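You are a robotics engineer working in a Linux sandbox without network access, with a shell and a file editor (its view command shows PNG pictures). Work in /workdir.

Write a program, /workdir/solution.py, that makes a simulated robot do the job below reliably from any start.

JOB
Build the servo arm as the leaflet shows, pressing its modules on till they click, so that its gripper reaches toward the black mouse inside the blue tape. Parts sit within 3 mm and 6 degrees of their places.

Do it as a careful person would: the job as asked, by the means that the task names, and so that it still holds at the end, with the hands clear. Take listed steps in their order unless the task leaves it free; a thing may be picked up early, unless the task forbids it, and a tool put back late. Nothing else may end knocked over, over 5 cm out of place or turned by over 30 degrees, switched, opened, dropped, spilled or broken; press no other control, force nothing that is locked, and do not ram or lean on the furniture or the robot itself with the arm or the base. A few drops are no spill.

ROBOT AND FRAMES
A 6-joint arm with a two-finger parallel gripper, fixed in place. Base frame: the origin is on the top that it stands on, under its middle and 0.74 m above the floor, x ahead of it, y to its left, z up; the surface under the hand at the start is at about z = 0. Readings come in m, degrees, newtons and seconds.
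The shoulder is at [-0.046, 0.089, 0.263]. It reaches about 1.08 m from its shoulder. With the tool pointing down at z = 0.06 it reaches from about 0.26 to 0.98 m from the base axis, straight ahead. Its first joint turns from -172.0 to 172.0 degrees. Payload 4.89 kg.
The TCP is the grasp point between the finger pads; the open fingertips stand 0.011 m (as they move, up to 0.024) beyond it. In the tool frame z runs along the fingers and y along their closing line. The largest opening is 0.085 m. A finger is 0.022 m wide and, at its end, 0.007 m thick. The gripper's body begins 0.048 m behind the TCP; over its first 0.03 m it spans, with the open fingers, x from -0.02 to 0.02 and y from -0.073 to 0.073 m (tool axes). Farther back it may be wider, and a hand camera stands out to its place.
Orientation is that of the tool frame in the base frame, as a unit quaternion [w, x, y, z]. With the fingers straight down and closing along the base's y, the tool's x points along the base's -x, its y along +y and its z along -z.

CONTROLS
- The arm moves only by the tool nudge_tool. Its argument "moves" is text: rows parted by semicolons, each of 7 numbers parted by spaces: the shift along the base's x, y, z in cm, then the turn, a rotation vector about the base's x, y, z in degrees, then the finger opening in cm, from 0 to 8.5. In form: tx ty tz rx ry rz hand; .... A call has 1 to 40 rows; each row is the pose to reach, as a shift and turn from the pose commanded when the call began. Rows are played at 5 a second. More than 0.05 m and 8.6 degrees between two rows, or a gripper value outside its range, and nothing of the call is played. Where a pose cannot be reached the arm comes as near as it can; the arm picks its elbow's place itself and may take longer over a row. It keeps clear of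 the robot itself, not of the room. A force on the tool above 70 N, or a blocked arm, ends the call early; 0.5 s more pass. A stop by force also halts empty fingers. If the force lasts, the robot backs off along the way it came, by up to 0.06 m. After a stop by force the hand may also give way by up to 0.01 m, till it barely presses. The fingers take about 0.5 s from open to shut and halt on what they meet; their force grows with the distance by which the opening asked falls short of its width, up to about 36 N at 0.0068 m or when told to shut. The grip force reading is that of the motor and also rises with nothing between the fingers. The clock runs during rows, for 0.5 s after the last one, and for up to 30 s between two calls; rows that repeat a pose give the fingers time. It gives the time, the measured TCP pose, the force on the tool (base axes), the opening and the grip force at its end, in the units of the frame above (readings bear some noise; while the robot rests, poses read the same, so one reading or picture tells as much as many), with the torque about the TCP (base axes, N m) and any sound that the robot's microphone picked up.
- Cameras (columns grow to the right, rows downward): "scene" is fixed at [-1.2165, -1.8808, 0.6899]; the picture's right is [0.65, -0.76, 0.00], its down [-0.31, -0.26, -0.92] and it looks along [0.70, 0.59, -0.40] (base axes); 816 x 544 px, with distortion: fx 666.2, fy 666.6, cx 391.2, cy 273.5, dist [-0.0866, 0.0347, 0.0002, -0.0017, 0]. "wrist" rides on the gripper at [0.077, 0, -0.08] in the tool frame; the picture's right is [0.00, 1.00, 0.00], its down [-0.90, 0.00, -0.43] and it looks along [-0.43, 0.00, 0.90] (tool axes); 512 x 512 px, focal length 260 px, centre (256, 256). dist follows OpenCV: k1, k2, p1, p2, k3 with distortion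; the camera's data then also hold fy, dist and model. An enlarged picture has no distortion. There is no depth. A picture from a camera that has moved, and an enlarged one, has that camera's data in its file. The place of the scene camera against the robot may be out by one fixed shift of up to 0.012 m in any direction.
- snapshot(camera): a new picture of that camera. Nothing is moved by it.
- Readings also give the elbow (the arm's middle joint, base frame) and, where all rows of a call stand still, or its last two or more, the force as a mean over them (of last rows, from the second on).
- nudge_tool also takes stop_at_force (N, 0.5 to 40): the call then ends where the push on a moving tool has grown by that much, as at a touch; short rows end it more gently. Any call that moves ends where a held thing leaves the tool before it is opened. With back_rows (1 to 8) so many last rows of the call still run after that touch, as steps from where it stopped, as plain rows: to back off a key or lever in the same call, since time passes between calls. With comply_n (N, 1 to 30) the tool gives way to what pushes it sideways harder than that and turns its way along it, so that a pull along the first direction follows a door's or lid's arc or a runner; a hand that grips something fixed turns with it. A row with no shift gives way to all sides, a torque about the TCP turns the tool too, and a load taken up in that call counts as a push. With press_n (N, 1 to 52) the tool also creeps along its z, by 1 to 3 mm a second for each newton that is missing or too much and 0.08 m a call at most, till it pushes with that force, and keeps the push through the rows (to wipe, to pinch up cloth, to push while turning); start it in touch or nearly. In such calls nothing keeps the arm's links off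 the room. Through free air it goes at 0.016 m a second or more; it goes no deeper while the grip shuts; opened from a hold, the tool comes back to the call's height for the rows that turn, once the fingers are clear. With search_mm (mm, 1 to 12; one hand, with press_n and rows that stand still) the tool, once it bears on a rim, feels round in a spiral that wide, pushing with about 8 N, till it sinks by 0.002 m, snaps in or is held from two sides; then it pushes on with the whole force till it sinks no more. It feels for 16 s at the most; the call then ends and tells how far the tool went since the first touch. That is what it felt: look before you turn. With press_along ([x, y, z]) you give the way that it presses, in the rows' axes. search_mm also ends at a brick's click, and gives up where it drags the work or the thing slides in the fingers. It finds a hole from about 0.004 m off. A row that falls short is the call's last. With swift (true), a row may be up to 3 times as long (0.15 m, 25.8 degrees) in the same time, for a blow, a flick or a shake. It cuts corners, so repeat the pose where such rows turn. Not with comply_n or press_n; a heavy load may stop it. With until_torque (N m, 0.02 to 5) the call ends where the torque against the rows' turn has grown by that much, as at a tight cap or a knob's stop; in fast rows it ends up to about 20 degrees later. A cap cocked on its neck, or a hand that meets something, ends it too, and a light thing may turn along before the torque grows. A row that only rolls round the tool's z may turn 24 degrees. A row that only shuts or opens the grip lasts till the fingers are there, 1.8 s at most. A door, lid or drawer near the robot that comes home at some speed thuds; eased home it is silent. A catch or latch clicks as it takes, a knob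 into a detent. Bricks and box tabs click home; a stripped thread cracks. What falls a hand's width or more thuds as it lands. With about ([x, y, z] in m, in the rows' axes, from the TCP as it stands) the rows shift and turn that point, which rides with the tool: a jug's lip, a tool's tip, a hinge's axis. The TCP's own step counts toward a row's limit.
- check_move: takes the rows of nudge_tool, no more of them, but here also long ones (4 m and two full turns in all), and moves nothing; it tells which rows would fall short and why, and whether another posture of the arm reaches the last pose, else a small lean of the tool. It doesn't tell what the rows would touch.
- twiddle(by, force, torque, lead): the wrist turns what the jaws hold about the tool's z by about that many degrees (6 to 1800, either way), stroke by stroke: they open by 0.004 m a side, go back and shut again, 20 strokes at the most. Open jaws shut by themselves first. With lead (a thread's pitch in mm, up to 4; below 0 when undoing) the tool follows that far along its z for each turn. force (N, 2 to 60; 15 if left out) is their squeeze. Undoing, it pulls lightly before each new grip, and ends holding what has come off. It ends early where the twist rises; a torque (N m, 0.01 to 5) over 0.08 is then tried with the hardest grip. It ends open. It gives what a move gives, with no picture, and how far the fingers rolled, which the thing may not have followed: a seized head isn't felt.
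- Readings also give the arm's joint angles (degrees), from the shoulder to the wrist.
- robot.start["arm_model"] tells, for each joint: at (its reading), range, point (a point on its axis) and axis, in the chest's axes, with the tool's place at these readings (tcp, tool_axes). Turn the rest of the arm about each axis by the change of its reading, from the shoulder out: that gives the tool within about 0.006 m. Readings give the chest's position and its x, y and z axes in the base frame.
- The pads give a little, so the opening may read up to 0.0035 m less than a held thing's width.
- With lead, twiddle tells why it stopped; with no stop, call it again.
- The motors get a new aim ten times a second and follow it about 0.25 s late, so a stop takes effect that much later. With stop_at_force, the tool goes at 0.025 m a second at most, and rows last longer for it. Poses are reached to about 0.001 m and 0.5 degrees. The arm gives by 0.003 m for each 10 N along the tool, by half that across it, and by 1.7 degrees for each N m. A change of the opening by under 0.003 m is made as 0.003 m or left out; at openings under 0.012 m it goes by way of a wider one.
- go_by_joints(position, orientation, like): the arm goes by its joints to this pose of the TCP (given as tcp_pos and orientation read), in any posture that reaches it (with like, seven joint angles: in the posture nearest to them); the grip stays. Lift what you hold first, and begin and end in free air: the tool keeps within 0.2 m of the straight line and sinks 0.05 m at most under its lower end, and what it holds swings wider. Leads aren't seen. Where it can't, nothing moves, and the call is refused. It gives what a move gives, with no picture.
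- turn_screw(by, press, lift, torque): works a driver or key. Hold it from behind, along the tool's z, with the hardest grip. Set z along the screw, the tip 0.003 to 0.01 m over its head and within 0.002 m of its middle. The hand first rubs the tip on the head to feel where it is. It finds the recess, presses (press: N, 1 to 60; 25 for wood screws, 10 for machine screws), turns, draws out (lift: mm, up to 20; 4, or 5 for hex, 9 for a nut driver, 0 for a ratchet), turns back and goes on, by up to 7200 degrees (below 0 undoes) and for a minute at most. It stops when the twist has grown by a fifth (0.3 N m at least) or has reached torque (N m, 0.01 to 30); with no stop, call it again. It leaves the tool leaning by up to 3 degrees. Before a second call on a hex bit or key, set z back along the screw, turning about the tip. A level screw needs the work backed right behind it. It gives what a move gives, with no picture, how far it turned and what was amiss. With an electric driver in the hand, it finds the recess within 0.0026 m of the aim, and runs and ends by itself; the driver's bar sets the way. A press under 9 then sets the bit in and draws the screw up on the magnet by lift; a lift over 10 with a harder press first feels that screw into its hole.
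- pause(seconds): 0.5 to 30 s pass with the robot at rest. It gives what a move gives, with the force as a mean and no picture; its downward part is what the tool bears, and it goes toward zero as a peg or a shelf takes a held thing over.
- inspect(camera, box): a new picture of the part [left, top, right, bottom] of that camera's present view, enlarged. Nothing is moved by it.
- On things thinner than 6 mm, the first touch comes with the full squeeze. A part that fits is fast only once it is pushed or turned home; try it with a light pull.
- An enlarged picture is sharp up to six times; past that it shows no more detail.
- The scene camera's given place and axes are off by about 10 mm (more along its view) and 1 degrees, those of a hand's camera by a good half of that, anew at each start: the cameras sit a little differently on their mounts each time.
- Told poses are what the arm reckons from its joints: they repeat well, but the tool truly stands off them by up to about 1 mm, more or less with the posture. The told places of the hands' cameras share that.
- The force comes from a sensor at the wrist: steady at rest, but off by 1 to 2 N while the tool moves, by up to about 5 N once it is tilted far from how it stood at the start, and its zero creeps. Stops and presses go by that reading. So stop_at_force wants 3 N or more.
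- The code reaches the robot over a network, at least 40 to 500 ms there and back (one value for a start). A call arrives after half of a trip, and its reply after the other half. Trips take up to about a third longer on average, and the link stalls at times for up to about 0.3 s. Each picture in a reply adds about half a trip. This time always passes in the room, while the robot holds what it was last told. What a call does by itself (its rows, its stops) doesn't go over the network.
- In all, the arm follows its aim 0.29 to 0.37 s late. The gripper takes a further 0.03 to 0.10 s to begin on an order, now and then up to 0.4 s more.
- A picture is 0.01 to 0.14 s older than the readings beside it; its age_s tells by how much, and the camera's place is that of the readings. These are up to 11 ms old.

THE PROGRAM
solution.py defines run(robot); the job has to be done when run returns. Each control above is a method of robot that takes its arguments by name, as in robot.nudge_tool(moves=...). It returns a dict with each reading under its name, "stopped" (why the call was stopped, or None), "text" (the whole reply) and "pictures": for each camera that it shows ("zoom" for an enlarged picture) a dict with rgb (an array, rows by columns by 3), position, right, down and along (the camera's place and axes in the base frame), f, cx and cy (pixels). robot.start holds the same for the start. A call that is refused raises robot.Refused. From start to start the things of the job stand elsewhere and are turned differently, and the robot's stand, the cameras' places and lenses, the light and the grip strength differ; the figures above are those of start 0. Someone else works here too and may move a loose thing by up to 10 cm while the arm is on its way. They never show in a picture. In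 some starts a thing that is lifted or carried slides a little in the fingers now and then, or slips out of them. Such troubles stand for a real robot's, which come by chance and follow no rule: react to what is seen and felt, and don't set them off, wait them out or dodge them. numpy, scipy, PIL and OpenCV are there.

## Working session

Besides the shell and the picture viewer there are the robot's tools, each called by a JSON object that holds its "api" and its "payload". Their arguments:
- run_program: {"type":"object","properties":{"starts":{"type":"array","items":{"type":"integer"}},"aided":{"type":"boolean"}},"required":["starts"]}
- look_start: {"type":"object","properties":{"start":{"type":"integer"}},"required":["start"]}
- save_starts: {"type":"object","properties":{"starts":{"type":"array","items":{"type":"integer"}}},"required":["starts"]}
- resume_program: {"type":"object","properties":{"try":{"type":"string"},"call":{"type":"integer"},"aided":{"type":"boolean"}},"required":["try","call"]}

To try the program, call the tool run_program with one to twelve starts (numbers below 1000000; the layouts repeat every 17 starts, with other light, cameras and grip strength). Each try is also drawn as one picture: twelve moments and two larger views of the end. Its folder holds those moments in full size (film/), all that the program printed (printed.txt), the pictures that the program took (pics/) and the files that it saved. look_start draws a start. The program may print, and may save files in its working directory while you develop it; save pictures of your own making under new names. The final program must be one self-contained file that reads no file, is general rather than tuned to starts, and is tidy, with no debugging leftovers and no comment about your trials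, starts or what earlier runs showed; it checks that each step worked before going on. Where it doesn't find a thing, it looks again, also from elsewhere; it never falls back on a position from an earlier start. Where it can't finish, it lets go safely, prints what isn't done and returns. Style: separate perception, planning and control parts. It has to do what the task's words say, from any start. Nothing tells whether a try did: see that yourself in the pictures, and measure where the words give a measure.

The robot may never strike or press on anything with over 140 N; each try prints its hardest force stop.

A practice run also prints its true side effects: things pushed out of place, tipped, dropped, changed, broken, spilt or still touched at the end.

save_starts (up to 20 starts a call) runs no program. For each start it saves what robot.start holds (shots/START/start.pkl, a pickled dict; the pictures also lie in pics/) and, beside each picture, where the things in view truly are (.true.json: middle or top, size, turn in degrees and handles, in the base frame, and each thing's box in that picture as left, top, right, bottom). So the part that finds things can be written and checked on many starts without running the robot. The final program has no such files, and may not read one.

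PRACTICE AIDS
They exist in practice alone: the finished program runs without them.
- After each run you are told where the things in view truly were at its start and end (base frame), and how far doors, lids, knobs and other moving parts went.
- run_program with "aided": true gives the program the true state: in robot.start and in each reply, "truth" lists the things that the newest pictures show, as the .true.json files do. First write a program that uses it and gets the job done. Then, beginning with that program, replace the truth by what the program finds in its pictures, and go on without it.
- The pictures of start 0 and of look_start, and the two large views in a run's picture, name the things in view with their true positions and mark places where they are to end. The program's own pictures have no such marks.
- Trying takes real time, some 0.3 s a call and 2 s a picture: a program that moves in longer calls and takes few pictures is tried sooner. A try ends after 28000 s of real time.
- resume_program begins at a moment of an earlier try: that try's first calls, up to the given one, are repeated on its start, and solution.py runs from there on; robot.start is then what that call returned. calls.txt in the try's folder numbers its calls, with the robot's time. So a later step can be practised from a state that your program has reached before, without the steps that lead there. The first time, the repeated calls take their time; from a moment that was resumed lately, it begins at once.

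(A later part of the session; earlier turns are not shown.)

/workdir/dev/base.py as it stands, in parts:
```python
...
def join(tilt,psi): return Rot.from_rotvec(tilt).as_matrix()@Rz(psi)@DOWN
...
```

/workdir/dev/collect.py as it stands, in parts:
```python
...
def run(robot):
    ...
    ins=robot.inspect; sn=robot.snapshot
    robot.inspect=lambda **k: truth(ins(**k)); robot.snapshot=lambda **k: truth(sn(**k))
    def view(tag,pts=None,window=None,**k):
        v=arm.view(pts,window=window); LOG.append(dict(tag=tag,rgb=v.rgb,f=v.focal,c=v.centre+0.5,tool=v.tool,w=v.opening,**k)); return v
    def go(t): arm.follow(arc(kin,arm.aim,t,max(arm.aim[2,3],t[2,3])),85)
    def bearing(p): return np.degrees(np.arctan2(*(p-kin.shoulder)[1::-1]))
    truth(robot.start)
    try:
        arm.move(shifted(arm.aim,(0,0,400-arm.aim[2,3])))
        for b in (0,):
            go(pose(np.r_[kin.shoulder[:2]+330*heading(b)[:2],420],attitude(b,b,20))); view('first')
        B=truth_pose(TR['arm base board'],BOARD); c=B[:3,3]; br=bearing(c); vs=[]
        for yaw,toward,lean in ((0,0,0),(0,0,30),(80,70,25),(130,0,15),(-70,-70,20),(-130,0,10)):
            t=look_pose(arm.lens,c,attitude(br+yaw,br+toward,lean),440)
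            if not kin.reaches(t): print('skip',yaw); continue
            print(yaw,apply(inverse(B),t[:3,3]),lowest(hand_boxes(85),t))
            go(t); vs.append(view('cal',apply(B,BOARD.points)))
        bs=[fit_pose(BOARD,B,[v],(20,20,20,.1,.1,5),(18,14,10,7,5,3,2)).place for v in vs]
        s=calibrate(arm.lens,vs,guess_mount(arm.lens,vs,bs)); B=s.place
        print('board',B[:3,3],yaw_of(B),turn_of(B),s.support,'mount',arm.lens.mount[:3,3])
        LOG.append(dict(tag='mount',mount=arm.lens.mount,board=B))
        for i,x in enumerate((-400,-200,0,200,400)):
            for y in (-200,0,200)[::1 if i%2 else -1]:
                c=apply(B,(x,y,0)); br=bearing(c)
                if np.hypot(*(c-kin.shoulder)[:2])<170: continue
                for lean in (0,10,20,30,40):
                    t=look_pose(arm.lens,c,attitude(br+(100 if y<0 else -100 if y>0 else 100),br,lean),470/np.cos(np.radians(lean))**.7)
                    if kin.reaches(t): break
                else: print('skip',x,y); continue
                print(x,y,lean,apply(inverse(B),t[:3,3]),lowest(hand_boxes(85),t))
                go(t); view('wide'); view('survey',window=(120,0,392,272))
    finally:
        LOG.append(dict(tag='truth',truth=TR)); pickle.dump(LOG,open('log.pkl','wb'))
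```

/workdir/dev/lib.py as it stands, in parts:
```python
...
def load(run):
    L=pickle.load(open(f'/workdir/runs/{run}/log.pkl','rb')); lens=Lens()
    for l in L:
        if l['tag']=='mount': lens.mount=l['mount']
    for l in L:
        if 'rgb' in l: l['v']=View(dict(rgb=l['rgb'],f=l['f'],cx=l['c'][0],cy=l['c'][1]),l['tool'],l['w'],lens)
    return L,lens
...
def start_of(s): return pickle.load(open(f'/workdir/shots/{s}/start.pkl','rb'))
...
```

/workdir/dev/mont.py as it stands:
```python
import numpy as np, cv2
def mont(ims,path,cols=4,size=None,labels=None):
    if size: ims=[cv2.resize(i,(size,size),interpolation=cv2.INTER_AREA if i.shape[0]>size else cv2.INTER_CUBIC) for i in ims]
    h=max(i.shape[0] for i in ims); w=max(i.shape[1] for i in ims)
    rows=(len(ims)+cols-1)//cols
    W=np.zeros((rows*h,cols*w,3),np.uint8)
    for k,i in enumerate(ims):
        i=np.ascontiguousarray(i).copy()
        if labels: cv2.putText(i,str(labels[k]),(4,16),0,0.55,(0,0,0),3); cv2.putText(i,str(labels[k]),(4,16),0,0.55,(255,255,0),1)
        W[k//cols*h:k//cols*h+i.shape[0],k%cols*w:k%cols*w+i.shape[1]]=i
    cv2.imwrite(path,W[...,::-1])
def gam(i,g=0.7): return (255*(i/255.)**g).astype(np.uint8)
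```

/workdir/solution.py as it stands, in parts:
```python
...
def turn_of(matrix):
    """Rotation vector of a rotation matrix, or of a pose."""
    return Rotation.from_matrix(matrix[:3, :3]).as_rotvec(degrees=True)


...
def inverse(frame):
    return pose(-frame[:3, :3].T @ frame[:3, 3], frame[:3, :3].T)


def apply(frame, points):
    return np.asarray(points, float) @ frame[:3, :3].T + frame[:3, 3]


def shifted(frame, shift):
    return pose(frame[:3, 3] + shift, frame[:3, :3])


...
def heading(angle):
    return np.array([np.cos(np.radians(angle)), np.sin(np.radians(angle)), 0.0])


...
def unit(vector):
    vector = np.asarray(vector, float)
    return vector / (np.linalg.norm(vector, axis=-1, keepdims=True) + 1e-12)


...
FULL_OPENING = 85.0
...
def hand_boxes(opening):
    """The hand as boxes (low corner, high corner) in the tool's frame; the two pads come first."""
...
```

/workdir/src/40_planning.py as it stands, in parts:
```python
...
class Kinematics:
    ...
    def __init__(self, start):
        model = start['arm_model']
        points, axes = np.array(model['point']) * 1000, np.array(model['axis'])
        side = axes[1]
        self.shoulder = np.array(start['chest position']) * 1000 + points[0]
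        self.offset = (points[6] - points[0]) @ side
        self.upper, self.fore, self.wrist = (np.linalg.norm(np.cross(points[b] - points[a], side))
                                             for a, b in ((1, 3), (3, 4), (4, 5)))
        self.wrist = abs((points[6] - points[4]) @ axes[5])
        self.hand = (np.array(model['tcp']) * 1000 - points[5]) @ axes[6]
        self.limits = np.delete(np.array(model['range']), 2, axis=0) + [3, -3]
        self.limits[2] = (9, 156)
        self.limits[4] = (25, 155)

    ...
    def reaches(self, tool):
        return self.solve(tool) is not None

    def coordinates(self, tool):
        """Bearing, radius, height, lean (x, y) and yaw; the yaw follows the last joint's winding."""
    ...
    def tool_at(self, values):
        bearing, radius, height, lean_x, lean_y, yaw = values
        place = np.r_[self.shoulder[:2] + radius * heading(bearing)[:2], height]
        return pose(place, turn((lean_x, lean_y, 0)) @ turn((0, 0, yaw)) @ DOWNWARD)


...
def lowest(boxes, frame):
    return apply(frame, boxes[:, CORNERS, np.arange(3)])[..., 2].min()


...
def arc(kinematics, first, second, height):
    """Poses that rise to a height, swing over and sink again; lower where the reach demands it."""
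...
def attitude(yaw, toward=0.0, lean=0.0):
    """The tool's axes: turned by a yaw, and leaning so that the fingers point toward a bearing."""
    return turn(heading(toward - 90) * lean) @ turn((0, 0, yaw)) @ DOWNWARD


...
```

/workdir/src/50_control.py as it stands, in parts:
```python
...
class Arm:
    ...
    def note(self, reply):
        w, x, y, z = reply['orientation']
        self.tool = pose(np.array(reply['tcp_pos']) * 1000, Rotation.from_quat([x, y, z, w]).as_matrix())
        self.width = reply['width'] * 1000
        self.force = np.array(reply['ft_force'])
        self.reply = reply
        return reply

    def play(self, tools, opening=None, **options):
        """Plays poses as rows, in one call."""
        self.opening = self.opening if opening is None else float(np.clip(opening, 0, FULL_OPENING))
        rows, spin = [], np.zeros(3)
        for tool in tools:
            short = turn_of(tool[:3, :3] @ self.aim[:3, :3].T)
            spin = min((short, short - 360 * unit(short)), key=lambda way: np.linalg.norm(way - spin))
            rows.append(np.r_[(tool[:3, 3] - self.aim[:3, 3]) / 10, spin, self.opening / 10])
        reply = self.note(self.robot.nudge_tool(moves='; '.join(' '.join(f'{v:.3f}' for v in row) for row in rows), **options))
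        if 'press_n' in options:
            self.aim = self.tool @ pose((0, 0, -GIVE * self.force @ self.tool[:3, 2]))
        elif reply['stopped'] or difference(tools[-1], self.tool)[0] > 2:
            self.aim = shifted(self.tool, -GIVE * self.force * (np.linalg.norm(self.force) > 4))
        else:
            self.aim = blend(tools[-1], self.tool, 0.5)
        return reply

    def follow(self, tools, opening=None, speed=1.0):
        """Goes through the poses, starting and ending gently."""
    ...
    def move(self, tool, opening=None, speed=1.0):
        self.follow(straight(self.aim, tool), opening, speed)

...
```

```bash
cd /workdir; head -12 runs/014_start15/printed.txt; python - <<'E'
exec(open('/workdir/dev/lib.py').read())
ims=[]
for s in (5,8,10,14):
    p=start_of(s)['pictures']['scene']; im=p['rgb'].copy(); R=np.array([p['right'],p['down'],p['along']]); C=np.array(p['position'])*1000
    for xy,col in (((-215,0),(255,0,0)),((-200,-90),(0,255,0))):
      for z in range(50,1000,50):
        q=R@(np.r_[xy,z]-C); u=q[:2]/q[2]*p['f']+[p['cx'],p['cy']]; cv2.circle(im,tuple(u.astype(int)),2,col,-1)
    ims.append(im[:400,200:700])
mont(ims,'/workdir/pics/a.png',2)
E
```

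```text
420 -60 ok to 154.0 [-121.  -60.  122.   61.   90.  -61.]
420 -30 ok to 154.0 [-91. -60. 122.  61.  90. -61.]
420 0 ok to 154.0 [-61. -60. 122.  61.  90. -61.]
420 20 ok to 154.0 [-41. -60. 122.  61.  90. -61.]
420 35 ok to 154.0 [-26. -60. 122.  61.  90. -61.]
420 50 ok to 154.0 [-11. -60. 122.  61.  90. -61.]
420 60 the arm would meet the robot's body r 370.0 [ 39. -20. 110.  90.  90. -21.] [-55. -92. 662.] [-139.   13.  662.]
420 70 the arm would meet the robot's body r 382.0 [ 49. -18. 109.  91.  90. -21.] [ -27. -102.  666.] [-129.  -15.  666.]
420 80 the arm would meet the robot's body r 394.0 [ 60. -17. 108.  91.  90. -20.] [  -1. -105.  670.] [-117.  -38.  670.]
420 90 the arm would meet the robot's body r 382.0 [ 69. -18. 109.  91.  90. -21.] [  13. -126.  666.] [-113.  -79.  666.]
420 105 the arm would meet the robot's body r 286.0 [ 77. -34. 117.  83.  90. -28.] [   7. -231.  616.] [-124. -201.  616.]
250 -60 the arm would meet the robot's body r 178.0 [-109.  -62.  148.   86.   90.  -49.] [181. 354. 465.] [308. 311. 465.]
```

View /workdir/pics/a.png

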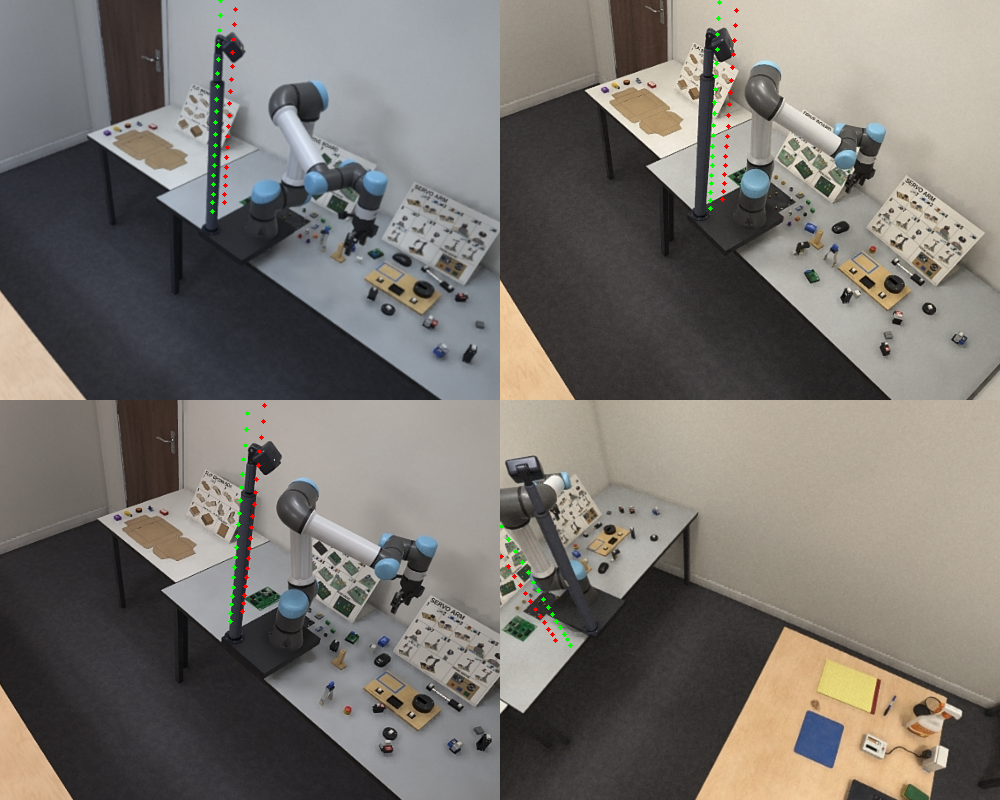

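```bash
cd /workdir; python - <<'E'
exec(open('/workdir/dev/lib.py').read())
def ray(s,u,v):
    p=start_of(s)['pictures']['scene']; R=np.array([p['right'],p['down'],p['along']]); C=np.array(p['position'])*1000
    K=np.array([[p['f'],0,p['cx']],[0,p.get('fy',p['f']),p['cy']],[0,0,1]])
    n=cv2.undistortPoints(np.array([[[u,v]]],float),K,np.array(p.get('dist',[0]*5),float))[0,0]
    return C,R.T@np.r_[n,1]
for s,u,v in ((5,412,228),(8,402,215),(10,435,237),(14,292,232),(15,10,445),(4,55,268)):
    C,d=ray(s,u,v); print(s,[(C+d*(z-C[2])/d[2])[:2] for z in (40,70)])
E
```

```text
5 [array([-118.19, -166.07]), array([ -91.23, -191.76])]
8 [array([-197.12, -140.76]), array([-172.68, -160.23])]
10 [array([-113.28, -134.31]), array([ -90.96, -156.65])]
14 [array([ -71.26, -120.64]), array([ -85.07, -141.85])]
15 [array([-176.46,  -76.11]), array([-142.26,  -99.77])]
4 [array([-155.04,   14.24]), array([-132.07,  -24.75])]
```

```bash
cd /workdir; python - <<'E'
p='src/40_planning.py'; s=open(p).read()
s=s.replace("""        self.limits[2] = (9, 156)
""","""        self.limits[1, 0] = -13         # the elbow stays out of the space behind the robot
        self.limits[2] = (9, 157)
""")
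s=s.replace("""        self.upper, self.fore, self.wrist = (np.linalg.norm(np.cross(points[b] - points[a], side))
                                             for a, b in ((1, 3), (3, 4), (4, 5)))
""","""        self.upper, self.fore = (np.linalg.norm(np.cross(points[b] - points[a], side)) for a, b in ((1, 3), (3, 4)))
""")
open(p,'w').write(s)
p='src/50_control.py'; s=open(p).read()
a=s.index("    def play("); b=s.index("        if 'press_n' in options:")
s=s[:a]+'''    def rows(self, tools):
        """Poses as the text of rows."""
        rows, spin = [], np.zeros(3)
        for tool in tools:
            short = turn_of(tool[:3, :3] @ self.aim[:3, :3].T)
            spin = min((short, short - 360 * unit(short)), key=lambda way: np.linalg.norm(way - spin))
            rows.append(np.r_[(tool[:3, 3] - self.aim[:3, 3]) / 10, spin, self.opening / 10])
        return '; '.join(' '.join(f'{value:.3f}' for value in row) for row in rows)

    def can_follow(self, tools):
        """Asks the robot whether it could go through the poses."""
        some = tools[::-1][::len(tools) // 40 + 1][::-1]
        return 'fall short' not in self.robot.check_move(moves=self.rows(some))['text']

    def play(self, tools, opening=None, **options):
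        """Plays poses as rows, in one call."""
        self.opening = self.opening if opening is None else float(np.clip(opening, 0, FULL_OPENING))
        reply = self.note(self.robot.nudge_tool(moves=self.rows(tools), **options))
'''+s[b:]
open(p,'w').write(s)
p='dev/collect.py'; s=open(p).read()
s=s.replace("    def go(t): arm.follow(arc(kin,arm.aim,t,max(arm.aim[2,3],t[2,3])),85)","""    def go(t):
        if not kin.reaches(t): return False
        w=arc(kin,arm.aim,t,max(arm.aim[2,3],t[2,3]))
        if w is None or min(lowest(hand_boxes(85),x) for x in w)<285 or not arm.can_follow(w): print('no way',w is None); return False
        arm.follow(w,85); return True""")
s=s.replace("arm.move(shifted(arm.aim,(0,0,400-arm.aim[2,3])))","c0=kin.coordinates(arm.aim); c0[1]=max(c0[1],465); c0[2]=380; arm.move(kin.tool_at(c0))")
s=s.replace("330*heading(b)[:2],420],attitude(b,b,20)))","500*heading(b)[:2],420],attitude(b,b,10)))")
s=s.replace("((0,0,0),(0,0,30),(80,70,25),(130,0,15),(-70,-70,20),(-130,0,10))","((0,0,0),(0,180,25),(70,90,25),(130,0,5),(-70,-110,20),(-150,0,0))")
s=s.replace("""            if not kin.reaches(t): print('skip',yaw); continue
            print(yaw,apply(inverse(B),t[:3,3]),lowest(hand_boxes(85),t))
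            go(t); vs""","""            if not go(t): print('skip',yaw); continue
            vs""")
s=s.replace("for lean in (0,10,20,30,40):","for lean in (0,10,-10,20,-20,30,-30,40):")
s=s.replace("if kin.reaches(t): break","if go(t): break")
s=s.replace("""                print(x,y,lean,apply(inverse(B),t[:3,3]),lowest(hand_boxes(85),t))
                go(t); view""","""                view""")
open(p,'w').write(s)
E
cat src/[1-5]*.py dev/collect.py > solution.py
```

```text
(no output)
```

{"api": "run_program", "payload": {"starts": [15], "aided": true}}

```text
start 15: the program ran to its end; ended at 97 s after 75 calls; force stops 0; side effects: none; picture: runs/015_start15/film.png
truly, at the start (base frame, m): arm battery middle [0.225, 0.432, 0.013], turned -52.0 degrees; black mouse middle [0.469, 0.091, 0.016], turned -177.0 degrees; servo controller middle [0.332, 0.15, 0.012], turned 82.0 degrees; red stop button middle [0.382, 0.428, 0.013], turned -42.0 degrees; base servo middle [0.581, 0.133, 0.024], turned 56.0 degrees; turntable middle [0.977, 0.248, 0.012], turned 168.0 degrees; shoulder servo middle [0.754, 0.035, 0.024], turned -77.0 degrees; upper arm link middle [0.765, 0.519, 0.039], turned -67.0 degrees; blue elbow servo middle [0.873, 0.361, 0.024], turned -19.0 degrees; forearm tube middle [0.661, 0.392, 0.013], turned -3.0 degrees; counterweight middle [0.83, 0.209, 0.008], turned 120.0 degrees; wrist servo middle [0.338, 0.319, 0.033], turned -13.0 degrees; small gripper middle [0.168, 0.356, 0.06], turned 52.0 degrees; white camera middle [0.257, 0.373, 0.013], turned 8.0 degrees; arm base board middle [0.555, 0.27, 0.019], turned 0.0 degrees; arm leaflet middle [0.508, 0.569, 0.133], turned -2.0 degrees
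truly, at the end (base frame, m): arm battery middle [0.225, 0.432, 0.013], turned -52.0 degrees; black mouse middle [0.469, 0.091, 0.016], turned -177.0 degrees; servo controller middle [0.332, 0.15, 0.012], turned 82.0 degrees; red stop button middle [0.382, 0.428, 0.013], turned -42.0 degrees; base servo middle [0.581, 0.133, 0.024], turned 56.0 degrees; turntable middle [0.977, 0.248, 0.012], turned 168.0 degrees; shoulder servo middle [0.754, 0.035, 0.024], turned -77.0 degrees; upper arm link middle [0.765, 0.519, 0.039], turned -67.0 degrees; blue elbow servo middle [0.873, 0.361, 0.024], turned -19.0 degrees; forearm tube middle [0.661, 0.392, 0.013], turned -3.0 degrees; counterweight middle [0.83, 0.209, 0.008], turned 120.0 degrees; wrist servo middle [0.338, 0.319, 0.033], turned -13.0 degrees; small gripper middle [0.168, 0.356, 0.06], turned 52.0 degrees; white camera middle [0.257, 0.373, 0.013], turned 8.0 degrees
skip 0
board [554.69 270.27   0.71] -0.11727079319671337 [-0.01  0.03 -0.12] [0.95 0.95 0.96 0.91 0.93] mount [ 75.6    2.36 -80.86]
```

```bash
cd /workdir; python - <<'E'
exec(open('/workdir/dev/lib.py').read())
L,lens=load('015_start15')
S=[l['rgb'] for l in L if l['tag'] in('first','survey')]
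mont(S,'/workdir/pics/a.png',4,400,list(range(len(S))))
E
```

```text
(no output)
```

View /workdir/pics/a.png

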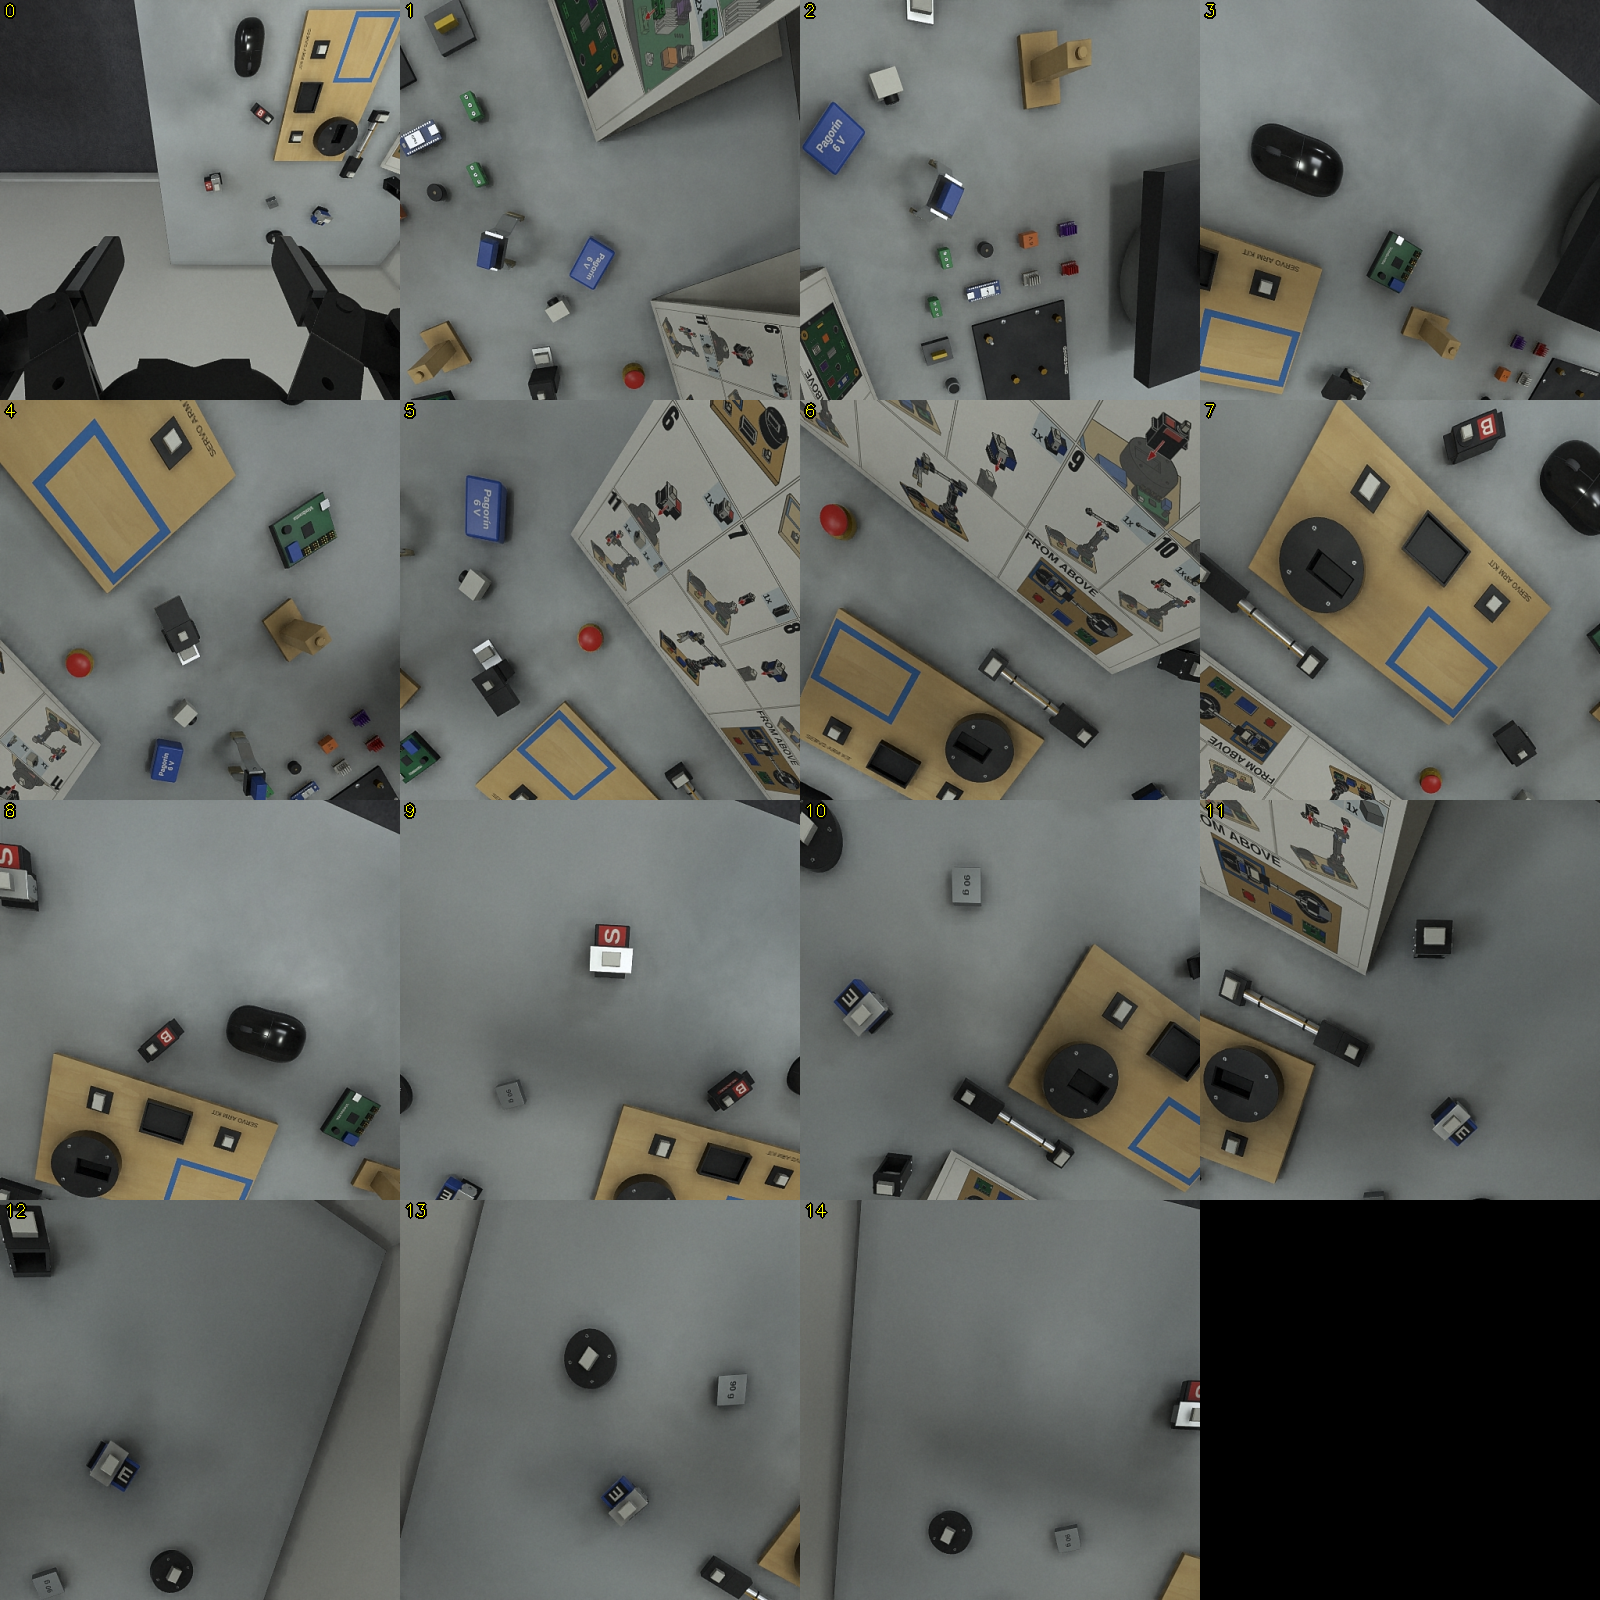

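```bash
cd /workdir; sed -i 's/500\*heading(b)\[:2\],420\],attitude(b,b,10)))/465*heading(b)[:2],420],attitude(b,b,0)))/; s/((0,0,0),(0,180,25),/((0,0,0),(0,0,18),/' dev/collect.py; cat src/[1-5]*.py dev/collect.py > solution.py
```

```text
(no output)
```

{"api": "run_program", "payload": {"starts": [0,1,2,3,4,5,6,7,8], "aided": true}}

```text
start 0: the program crashed; ended at 7 s after 4 calls; force stops 0; side effects: none; picture: runs/016_start0/film.png
truly, at the start (base frame, m): arm battery middle [0.376, 0.408, 0.013], turned -5.0 degrees; black mouse middle [0.584, 0.326, 0.016], turned -173.0 degrees; servo controller middle [0.394, -0.067, 0.012], turned 57.0 degrees; red stop button middle [0.328, 0.253, 0.013], turned -172.0 degrees; base servo middle [0.847, 0.147, 0.024], turned 128.0 degrees; turntable middle [1.055, 0.096, 0.012], turned -108.0 degrees; shoulder servo middle [0.916, 0.137, 0.024], turned -169.0 degrees; upper arm link middle [0.785, 0.047, 0.039], turned -89.0 degrees; blue elbow servo middle [0.932, -0.027, 0.024], turned 68.0 degrees; forearm tube middle [0.798, 0.328, 0.013], turned 1.0 degrees; counterweight middle [0.867, 0.216, 0.008], turned 36.0 degrees; wrist servo middle [0.597, -0.066, 0.033], turned -27.0 degrees; small gripper middle [0.643, 0.016, 0.06], turned 55.0 degrees; white camera middle [0.382, 0.253, 0.013], turned -60.0 degrees; board leaflet middle [0.005, 0.479, 0.133], turned 0.0 degrees; green terminal block middle [0.197, 0.255, 0.011], turned 0.0 degrees
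truly, at the end (base frame, m): arm battery middle [0.376, 0.408, 0.013], turned -5.0 degrees; black mouse middle [0.584, 0.326, 0.016], turned -173.0 degrees; servo controller middle [0.394, -0.067, 0.012], turned 57.0 degrees; red stop button middle [0.328, 0.253, 0.013], turned -172.0 degrees; base servo middle [0.847, 0.147, 0.024], turned 128.0 degrees; turntable middle [1.055, 0.096, 0.012], turned -108.0 degrees; shoulder servo middle [0.916, 0.137, 0.024], turned -169.0 degrees; upper arm link middle [0.785, 0.047, 0.039], turned -89.0 degrees; blue elbow servo middle [0.932, -0.027, 0.024], turned 68.0 degrees; forearm tube middle [0.798, 0.328, 0.013], turned 1.0 degrees; counterweight middle [0.867, 0.216, 0.008], turned 36.0 degrees; wrist servo middle [0.597, -0.066, 0.033], turned -27.0 degrees; small gripper middle [0.643, 0.016, 0.06], turned 55.0 degrees; white camera middle [0.382, 0.253, 0.013], turned -60.0 degrees; wooden gripper stand middle [0.355, 0.115, 0.047], turned 0.0 degrees
Traceback (most recent call last):
  File "solution.py", line 1038, in run
    B=truth_pose(TR['arm base board'],BOARD); c=B[:3,3]; br=bearing(c); vs=[]
                 ~~^^^^^^^^^^^^^^^^^^
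KeyError: 'arm base board'

start 1: the program ran to its end; ended at 88 s after 78 calls; force stops 0; side effects: none; picture: runs/016_start1/film.png
truly, at the start (base frame, m): arm battery middle [0.355, 0.308, 0.013], turned -16.0 degrees; black mouse middle [0.446, 0.368, 0.016], turned -79.0 degrees; servo controller middle [0.598, -0.013, 0.012], turned -92.0 degrees; base servo middle [0.84, 0.347, 0.024], turned -35.0 degrees; turntable middle [0.678, 0.063, 0.012], turned -68.0 degrees; shoulder servo middle [0.835, 0.282, 0.024], turned -173.0 degrees; upper arm link middle [0.856, 0.214, 0.039], turned -116.0 degrees; blue elbow servo middle [1.001, 0.217, 0.024], turned 151.0 degrees; forearm tube middle [0.63, 0.391, 0.013], turned 10.0 degrees; counterweight middle [0.789, 0.147, 0.008], turned -133.0 degrees; wrist servo middle [0.269, 0.275, 0.033], turned -128.0 degrees; small gripper middle [0.414, 0.118, 0.06], turned -131.0 degrees; arm base board middle [0.605, 0.22, 0.019], turned 0.0 degrees; wooden gripper stand middle [0.305, 0.165, 0.047], turned 0.0 degrees; arm leaflet middle [0.591, 0.536, 0.133], turned 0.0 degrees
truly, at the end (base frame, m): arm battery middle [0.355, 0.308, 0.013], turned -16.0 degrees; black mouse middle [0.446, 0.368, 0.016], turned -79.0 degrees; servo controller middle [0.598, -0.013, 0.012], turned -92.0 degrees; base servo middle [0.84, 0.347, 0.024], turned -35.0 degrees; turntable middle [0.678, 0.063, 0.012], turned -68.0 degrees; shoulder servo middle [0.835, 0.282, 0.024], turned -173.0 degrees; upper arm link middle [0.856, 0.214, 0.039], turned -116.0 degrees; blue elbow servo middle [1.001, 0.217, 0.024], turned 151.0 degrees; forearm tube middle [0.63, 0.391, 0.013], turned 10.0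 degrees; counterweight middle [0.789, 0.147, 0.008], turned -133.0 degrees; wrist servo middle [0.269, 0.275, 0.033], turned -128.0 degrees; small gripper middle [0.414, 0.118, 0.06], turned -131.0 degrees; white camera middle [0.377, 0.393, 0.013], turned -168.0 degrees
board [604.92 220.     0.24] -0.24426196991139515 [-0.06  0.1  -0.24] [0.95 0.98 0.94 0.94 0.87 0.91] mount [ 88.36   3.15 -78.56]

start 2: the program ran to its end; ended at 90 s after 82 calls; force stops 0; side effects: none; picture: runs/016_start2/film.png
truly, at the start (base frame, m): arm battery middle [0.288, -0.382, 0.013], turned -113.0 degrees; black mouse middle [0.663, -0.21, 0.016], turned -55.0 degrees; servo controller middle [0.374, -0.022, 0.012], turned 142.0 degrees; red stop button middle [0.554, -0.119, 0.013], turned -94.0 degrees; base servo middle [0.942, -0.436, 0.024], turned -115.0 degrees; turntable middle [0.7, -0.742, 0.012], turned 93.0 degrees; shoulder servo middle [0.8, -0.545, 0.024], turned 101.0 degrees; upper arm link middle [0.742, -0.59, 0.039], turned 149.0 degrees; blue elbow servo middle [0.696, -0.526, 0.024], turned 74.0 degrees; forearm tube middle [0.919, -0.573, 0.013], turned 32.0 degrees; counterweight middle [0.527, -0.546, 0.008], turned 154.0 degrees; wrist servo middle [0.459, -0.149, 0.033], turned -79.0 degrees; small gripper middle [0.348, -0.431, 0.06], turned 91.0 degrees; white camera middle [0.494, 0.003, 0.013], turned 40.0 degrees; arm base board middle [0.583, -0.343, 0.019], turned -45.0 degrees; wooden gripper stand middle [0.332, -0.17, 0.047], turned -45.0 degrees
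truly, at the end (base frame, m): arm battery middle [0.288, -0.382, 0.013], turned -113.0 degrees; black mouse middle [0.663, -0.21, 0.016], turned -55.0 degrees; base servo middle [0.942, -0.436, 0.024], turned -115.0 degrees; turntable middle [0.7, -0.742, 0.012], turned 93.0 degrees; shoulder servo middle [0.8, -0.545, 0.024], turned 101.0 degrees; upper arm link middle [0.742, -0.59, 0.039], turned 149.0 degrees; blue elbow servo middle [0.696, -0.526, 0.024], turned 74.0 degrees; forearm tube middle [0.919, -0.573, 0.013], turned 32.0 degrees; counterweight middle [0.527, -0.546, 0.008], turned 154.0 degrees; wrist servo middle [0.459, -0.149, 0.033], turned -79.0 degrees; small gripper middle [0.348, -0.431, 0.06], turned 91.0 degrees; white camera middle [0.494, 0.003, 0.013], turned 40.0 degrees
board [ 582.79 -343.66    0.99] -45.13788915385856 [ -0.12   0.05 -45.14] [0.93 0.98 0.95 0.94 0.85 0.93] mount [ 74.38   2.32 -72.61]

start 3: the program crashed; ended at 6 s after 4 calls; force stops 0; side effects: none; picture: runs/016_start3/film.png
truly, at the start (base frame, m): arm battery middle [0.445, 0.2, 0.013], turned 4.0 degrees; black mouse middle [0.459, 0.431, 0.016], turned 178.0 degrees; servo controller middle [0.302, 0.113, 0.012], turned -155.0 degrees; red stop button middle [0.47, 0.054, 0.013], turned -8.0 degrees; base servo middle [0.921, 0.335, 0.024], turned 83.0 degrees; turntable middle [0.977, 0.183, 0.012], turned 120.0 degrees; shoulder servo middle [0.889, 0.096, 0.024], turned -17.0 degrees; upper arm link middle [0.816, 0.437, 0.039], turned 147.0 degrees; blue elbow servo middle [0.972, 0.465, 0.024], turned -63.0 degrees; forearm tube middle [0.661, 0.419, 0.013], turned -20.0 degrees; counterweight middle [0.853, 0.271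, 0.008], turned -64.0 degrees; wrist servo middle [0.415, 0.282, 0.033], turned -165.0 degrees; small gripper middle [0.346, 0.401, 0.06], turned -113.0 degrees; white camera middle [0.53, 0.131, 0.013], turned -166.0 degrees; wooden gripper stand middle [0.355, 0.215, 0.047], turned 0.0 degrees; orange relay middle [0.195, 0.25, 0.011], turned 0.0 degrees
truly, at the end (base frame, m): arm battery middle [0.445, 0.2, 0.013], turned 4.0 degrees; black mouse middle [0.459, 0.431, 0.016], turned 178.0 degrees; servo controller middle [0.302, 0.113, 0.012], turned -155.0 degrees; red stop button middle [0.47, 0.054, 0.013], turned -8.0 degrees; base servo middle [0.921, 0.335, 0.024], turned 83.0 degrees; turntable middle [0.977, 0.183, 0.012], turned 120.0 degrees; shoulder servo middle [0.889, 0.096, 0.024], turned -17.0 degrees; upper arm link middle [0.816, 0.437, 0.039], turned 147.0 degrees; blue elbow servo middle [0.972, 0.465, 0.024], turned -63.0 degrees; forearm tube middle [0.661, 0.419, 0.013], turned -20.0 degrees; counterweight middle [0.853, 0.271, 0.008], turned -64.0 degrees; wrist servo middle [0.415, 0.282, 0.033], turned -165.0 degrees; small gripper middle [0.346, 0.401, 0.06], turned -113.0 degrees; white camera middle [0.53, 0.131, 0.013], turned -166.0 degrees
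Traceback (most recent call last):
  File "solution.py", line 1038, in run
    B=truth_pose(TR['arm base board'],BOARD); c=B[:3,3]; br=bearing(c); vs=[]
                 ~~^^^^^^^^^^^^^^^^^^
KeyError: 'arm base board'

start 4: the program crashed; ended at 7 s after 4 calls; force stops 0; side effects: none; picture: runs/016_start4/film.png
truly, at the start (base frame, m): arm battery middle [0.437, -0.127, 0.013], turned -79.0 degrees; black mouse middle [0.526, -0.043, 0.016], turned 47.0 degrees; servo controller middle [0.271, -0.177, 0.012], turned 167.0 degrees; red stop button middle [0.488, -0.362, 0.013], turned 14.0 degrees; base servo middle [0.802, -0.302, 0.024], turned -95.0 degrees; turntable middle [0.73, -0.477, 0.012], turned 19.0 degrees; shoulder servo middle [0.671, -0.536, 0.024], turned 86.0 degrees; upper arm link middle [0.827, -0.528, 0.039], turned -98.0 degrees; blue elbow servo middle [0.941, -0.268, 0.024], turned -115.0 degrees; forearm tube middle [0.976, -0.519, 0.013], turned -152.0 degrees; counterweight middle [0.523, -0.44, 0.008], turned 157.0 degrees; wrist servo middle [0.649, -0.13, 0.033], turned -58.0 degrees; small gripper middle [0.531, 0.12, 0.06], turned 169.0 degrees; white camera middle [0.695, -0.195, 0.013], turned 101.0 degrees; wooden gripper stand middle [0.332, -0.099, 0.047], turned -45.0 degrees
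truly, at the end (base frame, m): arm battery middle [0.437, -0.127, 0.013], turned -79.0 degrees; black mouse middle [0.526, -0.043, 0.016], turned 47.0 degrees; servo controller middle [0.271, -0.177, 0.012], turned 167.0 degrees; red stop button middle [0.488, -0.362, 0.013], turned 14.0 degrees; base servo middle [0.802, -0.302, 0.024], turned -95.0 degrees; turntable middle [0.73, -0.477, 0.012], turned 19.0 degrees; shoulder servo middle [0.671, -0.536, 0.024], turned 86.0 degrees; upper arm link middle [0.827, -0.528, 0.039], turned -98.0 degrees; blue elbow servo middle [0.941, -0.268, 0.024], turned -115.0 degrees; forearm tube middle [0.976, -0.519, 0.013], turned -152.0 degrees; counterweight middle [0.523, -0.44, 0.008], turned 157.0 degrees; wrist servo middle [0.649, -0.13, 0.033], turned -58.0 degrees; small gripper middle [0.531, 0.12, 0.06], turned 169.0 degrees; white camera middle [0.695, -0.195, 0.013], turned 101.0 degrees; arm leaflet middle [0.786, -0.033, 0.133], turned -45.0 degrees; wooden gripper stand middle [0.332, -0.099, 0.047], turned -45.0 degrees
Traceback (most recent call last):
  File "solution.py", line 1038, in run
    B=truth_pose(TR['arm base board'],BOARD); c=B[:3,3]; br=bearing(c); vs=[]
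                 ~~^^^^^^^^^^^^^^^^^^
KeyError: 'arm base board'

start 5: the program crashed; ended at 4 s after 4 calls; force stops 0; side effects: none; picture: runs/016_start5/film.png
truly, at the start (base frame, m): black mouse middle [0.56, 0.429, 0.016], turned -2.0 degrees; servo controller middle [0.456, 0.371, 0.012], turned -103.0 degrees; base servo middle [0.861, 0.395, 0.024], turned 48.0 degrees; turntable middle [0.685, 0.107, 0.012], turned 67.0 degrees; shoulder servo middle [0.842, 0.162, 0.024], turned 7.0 degrees; upper arm link middle [1.022, 0.118, 0.039], turned -159.0 degrees; blue elbow servo middle [0.939, 0.06, 0.024], turned -101.0 degrees; forearm tube middle [0.733, 0.435, 0.013], turned -14.0 degrees; counterweight middle [0.983, 0.32, 0.008], turned 32.0 degrees; wrist servo middle [0.6, 0.109, 0.033], turned -68.0 degrees; small gripper middle [0.262, 0.219, 0.06], turned -134.0 degrees; white camera middle [0.43, 0.269, 0.013], turned -66.0 degrees; wooden gripper stand middle [0.355, 0.215, 0.047], turned 0.0 degrees
truly, at the end (base frame, m): arm battery middle [0.351, 0.317, 0.013], turned 138.0 degrees; black mouse middle [0.56, 0.429, 0.016], turned -2.0 degrees; servo controller middle [0.456, 0.371, 0.012], turned -103.0 degrees; red stop button middle [0.367, 0.398, 0.013], turned -102.0 degrees; base servo middle [0.861, 0.395, 0.024], turned 48.0 degrees; turntable middle [0.685, 0.107, 0.012], turned 67.0 degrees; shoulder servo middle [0.842, 0.162, 0.024], turned 7.0 degrees; upper arm link middle [1.022, 0.118, 0.039], turned -159.0 degrees; blue elbow servo middle [0.939, 0.06, 0.024], turned -101.0 degrees; forearm tube middle [0.733, 0.435, 0.013], turned -14.0 degrees; counterweight middle [0.983, 0.32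, 0.008], turned 32.0 degrees; wrist servo middle [0.6, 0.109, 0.033], turned -68.0 degrees; small gripper middle [0.262, 0.219, 0.06], turned -134.0 degrees; white camera middle [0.43, 0.269, 0.013], turned -66.0 degrees
Traceback (most recent call last):
  File "solution.py", line 1038, in run
    B=truth_pose(TR['arm base board'],BOARD); c=B[:3,3]; br=bearing(c); vs=[]
                 ~~^^^^^^^^^^^^^^^^^^
KeyError: 'arm base board'

start 6: the program crashed; ended at 5 s after 4 calls; force stops 0; side effects: none; picture: runs/016_start6/film.png
truly, at the start (base frame, m): arm battery middle [0.381, -0.338, 0.013], turned -105.0 degrees; black mouse middle [0.543, -0.425, 0.016], turned -167.0 degrees; servo controller middle [0.312, -0.11, 0.012], turned 140.0 degrees; red stop button middle [0.647, -0.057, 0.013], turned -117.0 degrees; base servo middle [0.866, -0.428, 0.024], turned -135.0 degrees; turntable middle [0.867, -0.536, 0.012], turned -59.0 degrees; shoulder servo middle [0.862, -0.641, 0.024], turned -26.0 degrees; upper arm link middle [0.647, -0.579, 0.039], turned -76.0 degrees; blue elbow servo middle [0.978, -0.333, 0.024], turned -172.0 degrees; forearm tube middle [0.734, -0.147, 0.013], turned -53.0 degrees; counterweight middle [0.664, -0.468, 0.008], turned -176.0 degrees; wrist servo middle [0.541, 0.038, 0.033], turned -76.0 degrees; small gripper middle [0.556, -0.095, 0.06], turned -41.0 degrees; white camera middle [0.473, -0.161, 0.013], turned -171.0 degrees; board leaflet middle [0.413, 0.406, 0.133], turned -45.0 degrees; green terminal block middle [0.39, 0.112, 0.011], turned -45.0 degrees
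truly, at the end (base frame, m): arm battery middle [0.381, -0.338, 0.013], turned -105.0 degrees; black mouse middle [0.543, -0.425, 0.016], turned -167.0 degrees; servo controller middle [0.312, -0.11, 0.012], turned 140.0 degrees; red stop button middle [0.647, -0.057, 0.013], turned -117.0 degrees; base servo middle [0.866, -0.428, 0.024], turned -135.0 degrees; turntable middle [0.867, -0.536, 0.012], turned -59.0 degrees; shoulder servo middle [0.862, -0.641, 0.024], turned -26.0 degrees; upper arm link middle [0.647, -0.579, 0.039], turned -76.0 degrees; forearm tube middle [0.734, -0.147, 0.013], turned -53.0 degrees; counterweight middle [0.664, -0.468, 0.008], turned -176.0 degrees; wrist servo middle [0.541, 0.038, 0.033], turned -76.0 degrees; small gripper middle [0.556, -0.095, 0.06], turned -41.0 degrees; white camera middle [0.473, -0.161, 0.013], turned -171.0 degrees; wooden gripper stand middle [0.403, -0.099, 0.047], turned -45.0 degrees; green terminal block middle [0.39, 0.112, 0.011], turned -45.0 degrees; round buzzer middle [0.354, 0.078, 0.009], turned -45.0 degrees
Traceback (most recent call last):
  File "solution.py", line 1038, in run
    B=truth_pose(TR['arm base board'],BOARD); c=B[:3,3]; br=bearing(c); vs=[]
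                 ~~^^^^^^^^^^^^^^^^^^
KeyError: 'arm base board'

start 7: the program crashed; ended at 4 s after 4 calls; force stops 0; side effects: none; picture: runs/016_start7/film.png
truly, at the start (base frame, m): arm battery middle [0.489, -0.156, 0.013], turned 115.0 degrees; black mouse middle [0.626, -0.173, 0.016], turned -21.0 degrees; servo controller middle [0.434, -0.094, 0.012], turned -150.0 degrees; red stop button middle [0.537, -0.057, 0.013], turned 13.0 degrees; base servo middle [0.795, -0.557, 0.024], turned 155.0 degrees; turntable middle [0.581, -0.584, 0.012], turned 2.0 degrees; upper arm link middle [0.875, -0.421, 0.039], turned -140.0 degrees; blue elbow servo middle [0.911, -0.601, 0.024], turned 67.0 degrees; forearm tube middle [0.777, -0.34, 0.013], turned -31.0 degrees; counterweight middle [0.729, -0.746, 0.008], turned -131.0 degrees; wrist servo middle [0.388, -0.014, 0.033], turned -112.0 degrees; small gripper middle [0.294, -0.301, 0.06], turned -112.0 degrees; white camera middle [0.525, -0.499, 0.013], turned -16.0 degrees; green terminal block middle [0.32, 0.041, 0.011], turned -45.0 degrees; wooden gripper stand middle [0.332, -0.17, 0.047], turned -45.0 degrees; round buzzer middle [0.283, 0.007, 0.009], turned -45.0 degrees
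truly, at the end (base frame, m): arm battery middle [0.489, -0.156, 0.013], turned 115.0 degrees; black mouse middle [0.626, -0.173, 0.016], turned -21.0 degrees; servo controller middle [0.434, -0.094, 0.012], turned -150.0 degrees; red stop button middle [0.537, -0.057, 0.013], turned 13.0 degrees; base servo middle [0.795, -0.557, 0.024], turned 155.0 degrees; turntable middle [0.581, -0.584, 0.012], turned 2.0 degrees; shoulder servo middle [0.959, -0.428, 0.024], turned 71.0 degrees; upper arm link middle [0.875, -0.421, 0.039], turned -140.0 degrees; blue elbow servo middle [0.911, -0.601, 0.024], turned 67.0 degrees; forearm tube middle [0.777, -0.34, 0.013], turned -31.0 degrees; counterweight middle [0.729, -0.746, 0.008], turned -131.0 degrees; wrist servo middle [0.388, -0.014, 0.033], turned -112.0 degrees; small gripper middle [0.294, -0.301, 0.06], turned -112.0 degrees; white camera middle [0.525, -0.499, 0.013], turned -16.0 degrees; arm leaflet middle [0.8, -0.115, 0.133], turned -46.0 degrees
Traceback (most recent call last):
  File "solution.py", line 1038, in run
    B=truth_pose(TR['arm base board'],BOARD); c=B[:3,3]; br=bearing(c); vs=[]
                 ~~^^^^^^^^^^^^^^^^^^
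KeyError: 'arm base board'

start 8: the program crashed; ended at 6 s after 4 calls; force stops 0; side effects: none; picture: runs/016_start8/film.png
truly, at the start (base frame, m): arm battery middle [0.225, 0.259, 0.013], turned -160.0 degrees; black mouse middle [0.305, 0.387, 0.016], turned 79.0 degrees; servo controller middle [0.427, 0.057, 0.012], turned 163.0 degrees; red stop button middle [0.49, 0.399, 0.013], turned -53.0 degrees; base servo middle [0.856, 0.021, 0.024], turned 149.0 degrees; turntable middle [0.849, 0.341, 0.012], turned -121.0 degrees; shoulder servo middle [0.795, 0.182, 0.024], turned 127.0 degrees; upper arm link middle [0.597, 0.081, 0.039], turned 61.0 degrees; blue elbow servo middle [1.016, 0.311, 0.024], turned 7.0 degrees; forearm tube middle [0.671, 0.431, 0.013], turned 0.0 degrees; counterweight middle [0.823, 0.091, 0.008], turned -120.0 degrees; wrist servo middle [0.295, 0.11, 0.033], turned 67.0 degrees; small gripper middle [0.418, 0.178, 0.06], turned 87.0 degrees; white camera middle [0.613, 0.141, 0.013], turned -105.0 degrees; wooden gripper stand middle [0.305, 0.215, 0.047], turned 0.0 degrees; green terminal block middle [0.147, 0.355, 0.011], turned 0.0 degrees
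truly, at the end (base frame, m): arm battery middle [0.225, 0.259, 0.013], turned -160.0 degrees; black mouse middle [0.305, 0.387, 0.016], turned 79.0 degrees; servo controller middle [0.427, 0.057, 0.012], turned 163.0 degrees; red stop button middle [0.49, 0.399, 0.013], turned -53.0 degrees; base servo middle [0.856, 0.021, 0.024], turned 149.0 degrees; turntable middle [0.849, 0.341, 0.012], turned -121.0 degrees; shoulder servo middle [0.795, 0.182, 0.024], turned 127.0 degrees; upper arm link middle [0.597, 0.081, 0.039], turned 61.0 degrees; blue elbow servo middle [1.016, 0.311, 0.024], turned 7.0 degrees; forearm tube middle [0.671, 0.431, 0.013], turned 0.0 degrees; counterweight middle [0.823, 0.091, 0.008], turned -120.0 degrees; wrist servo middle [0.295, 0.11, 0.033], turned 67.0 degrees; small gripper middle [0.418, 0.178, 0.06], turned 87.0 degrees; white camera middle [0.613, 0.141, 0.013], turned -105.0 degrees
Traceback (most recent call last):
  File "solution.py", line 1038, in run
    B=truth_pose(TR['arm base board'],BOARD); c=B[:3,3]; br=bearing(c); vs=[]
                 ~~^^^^^^^^^^^^^^^^^^
KeyError: 'arm base board'
```

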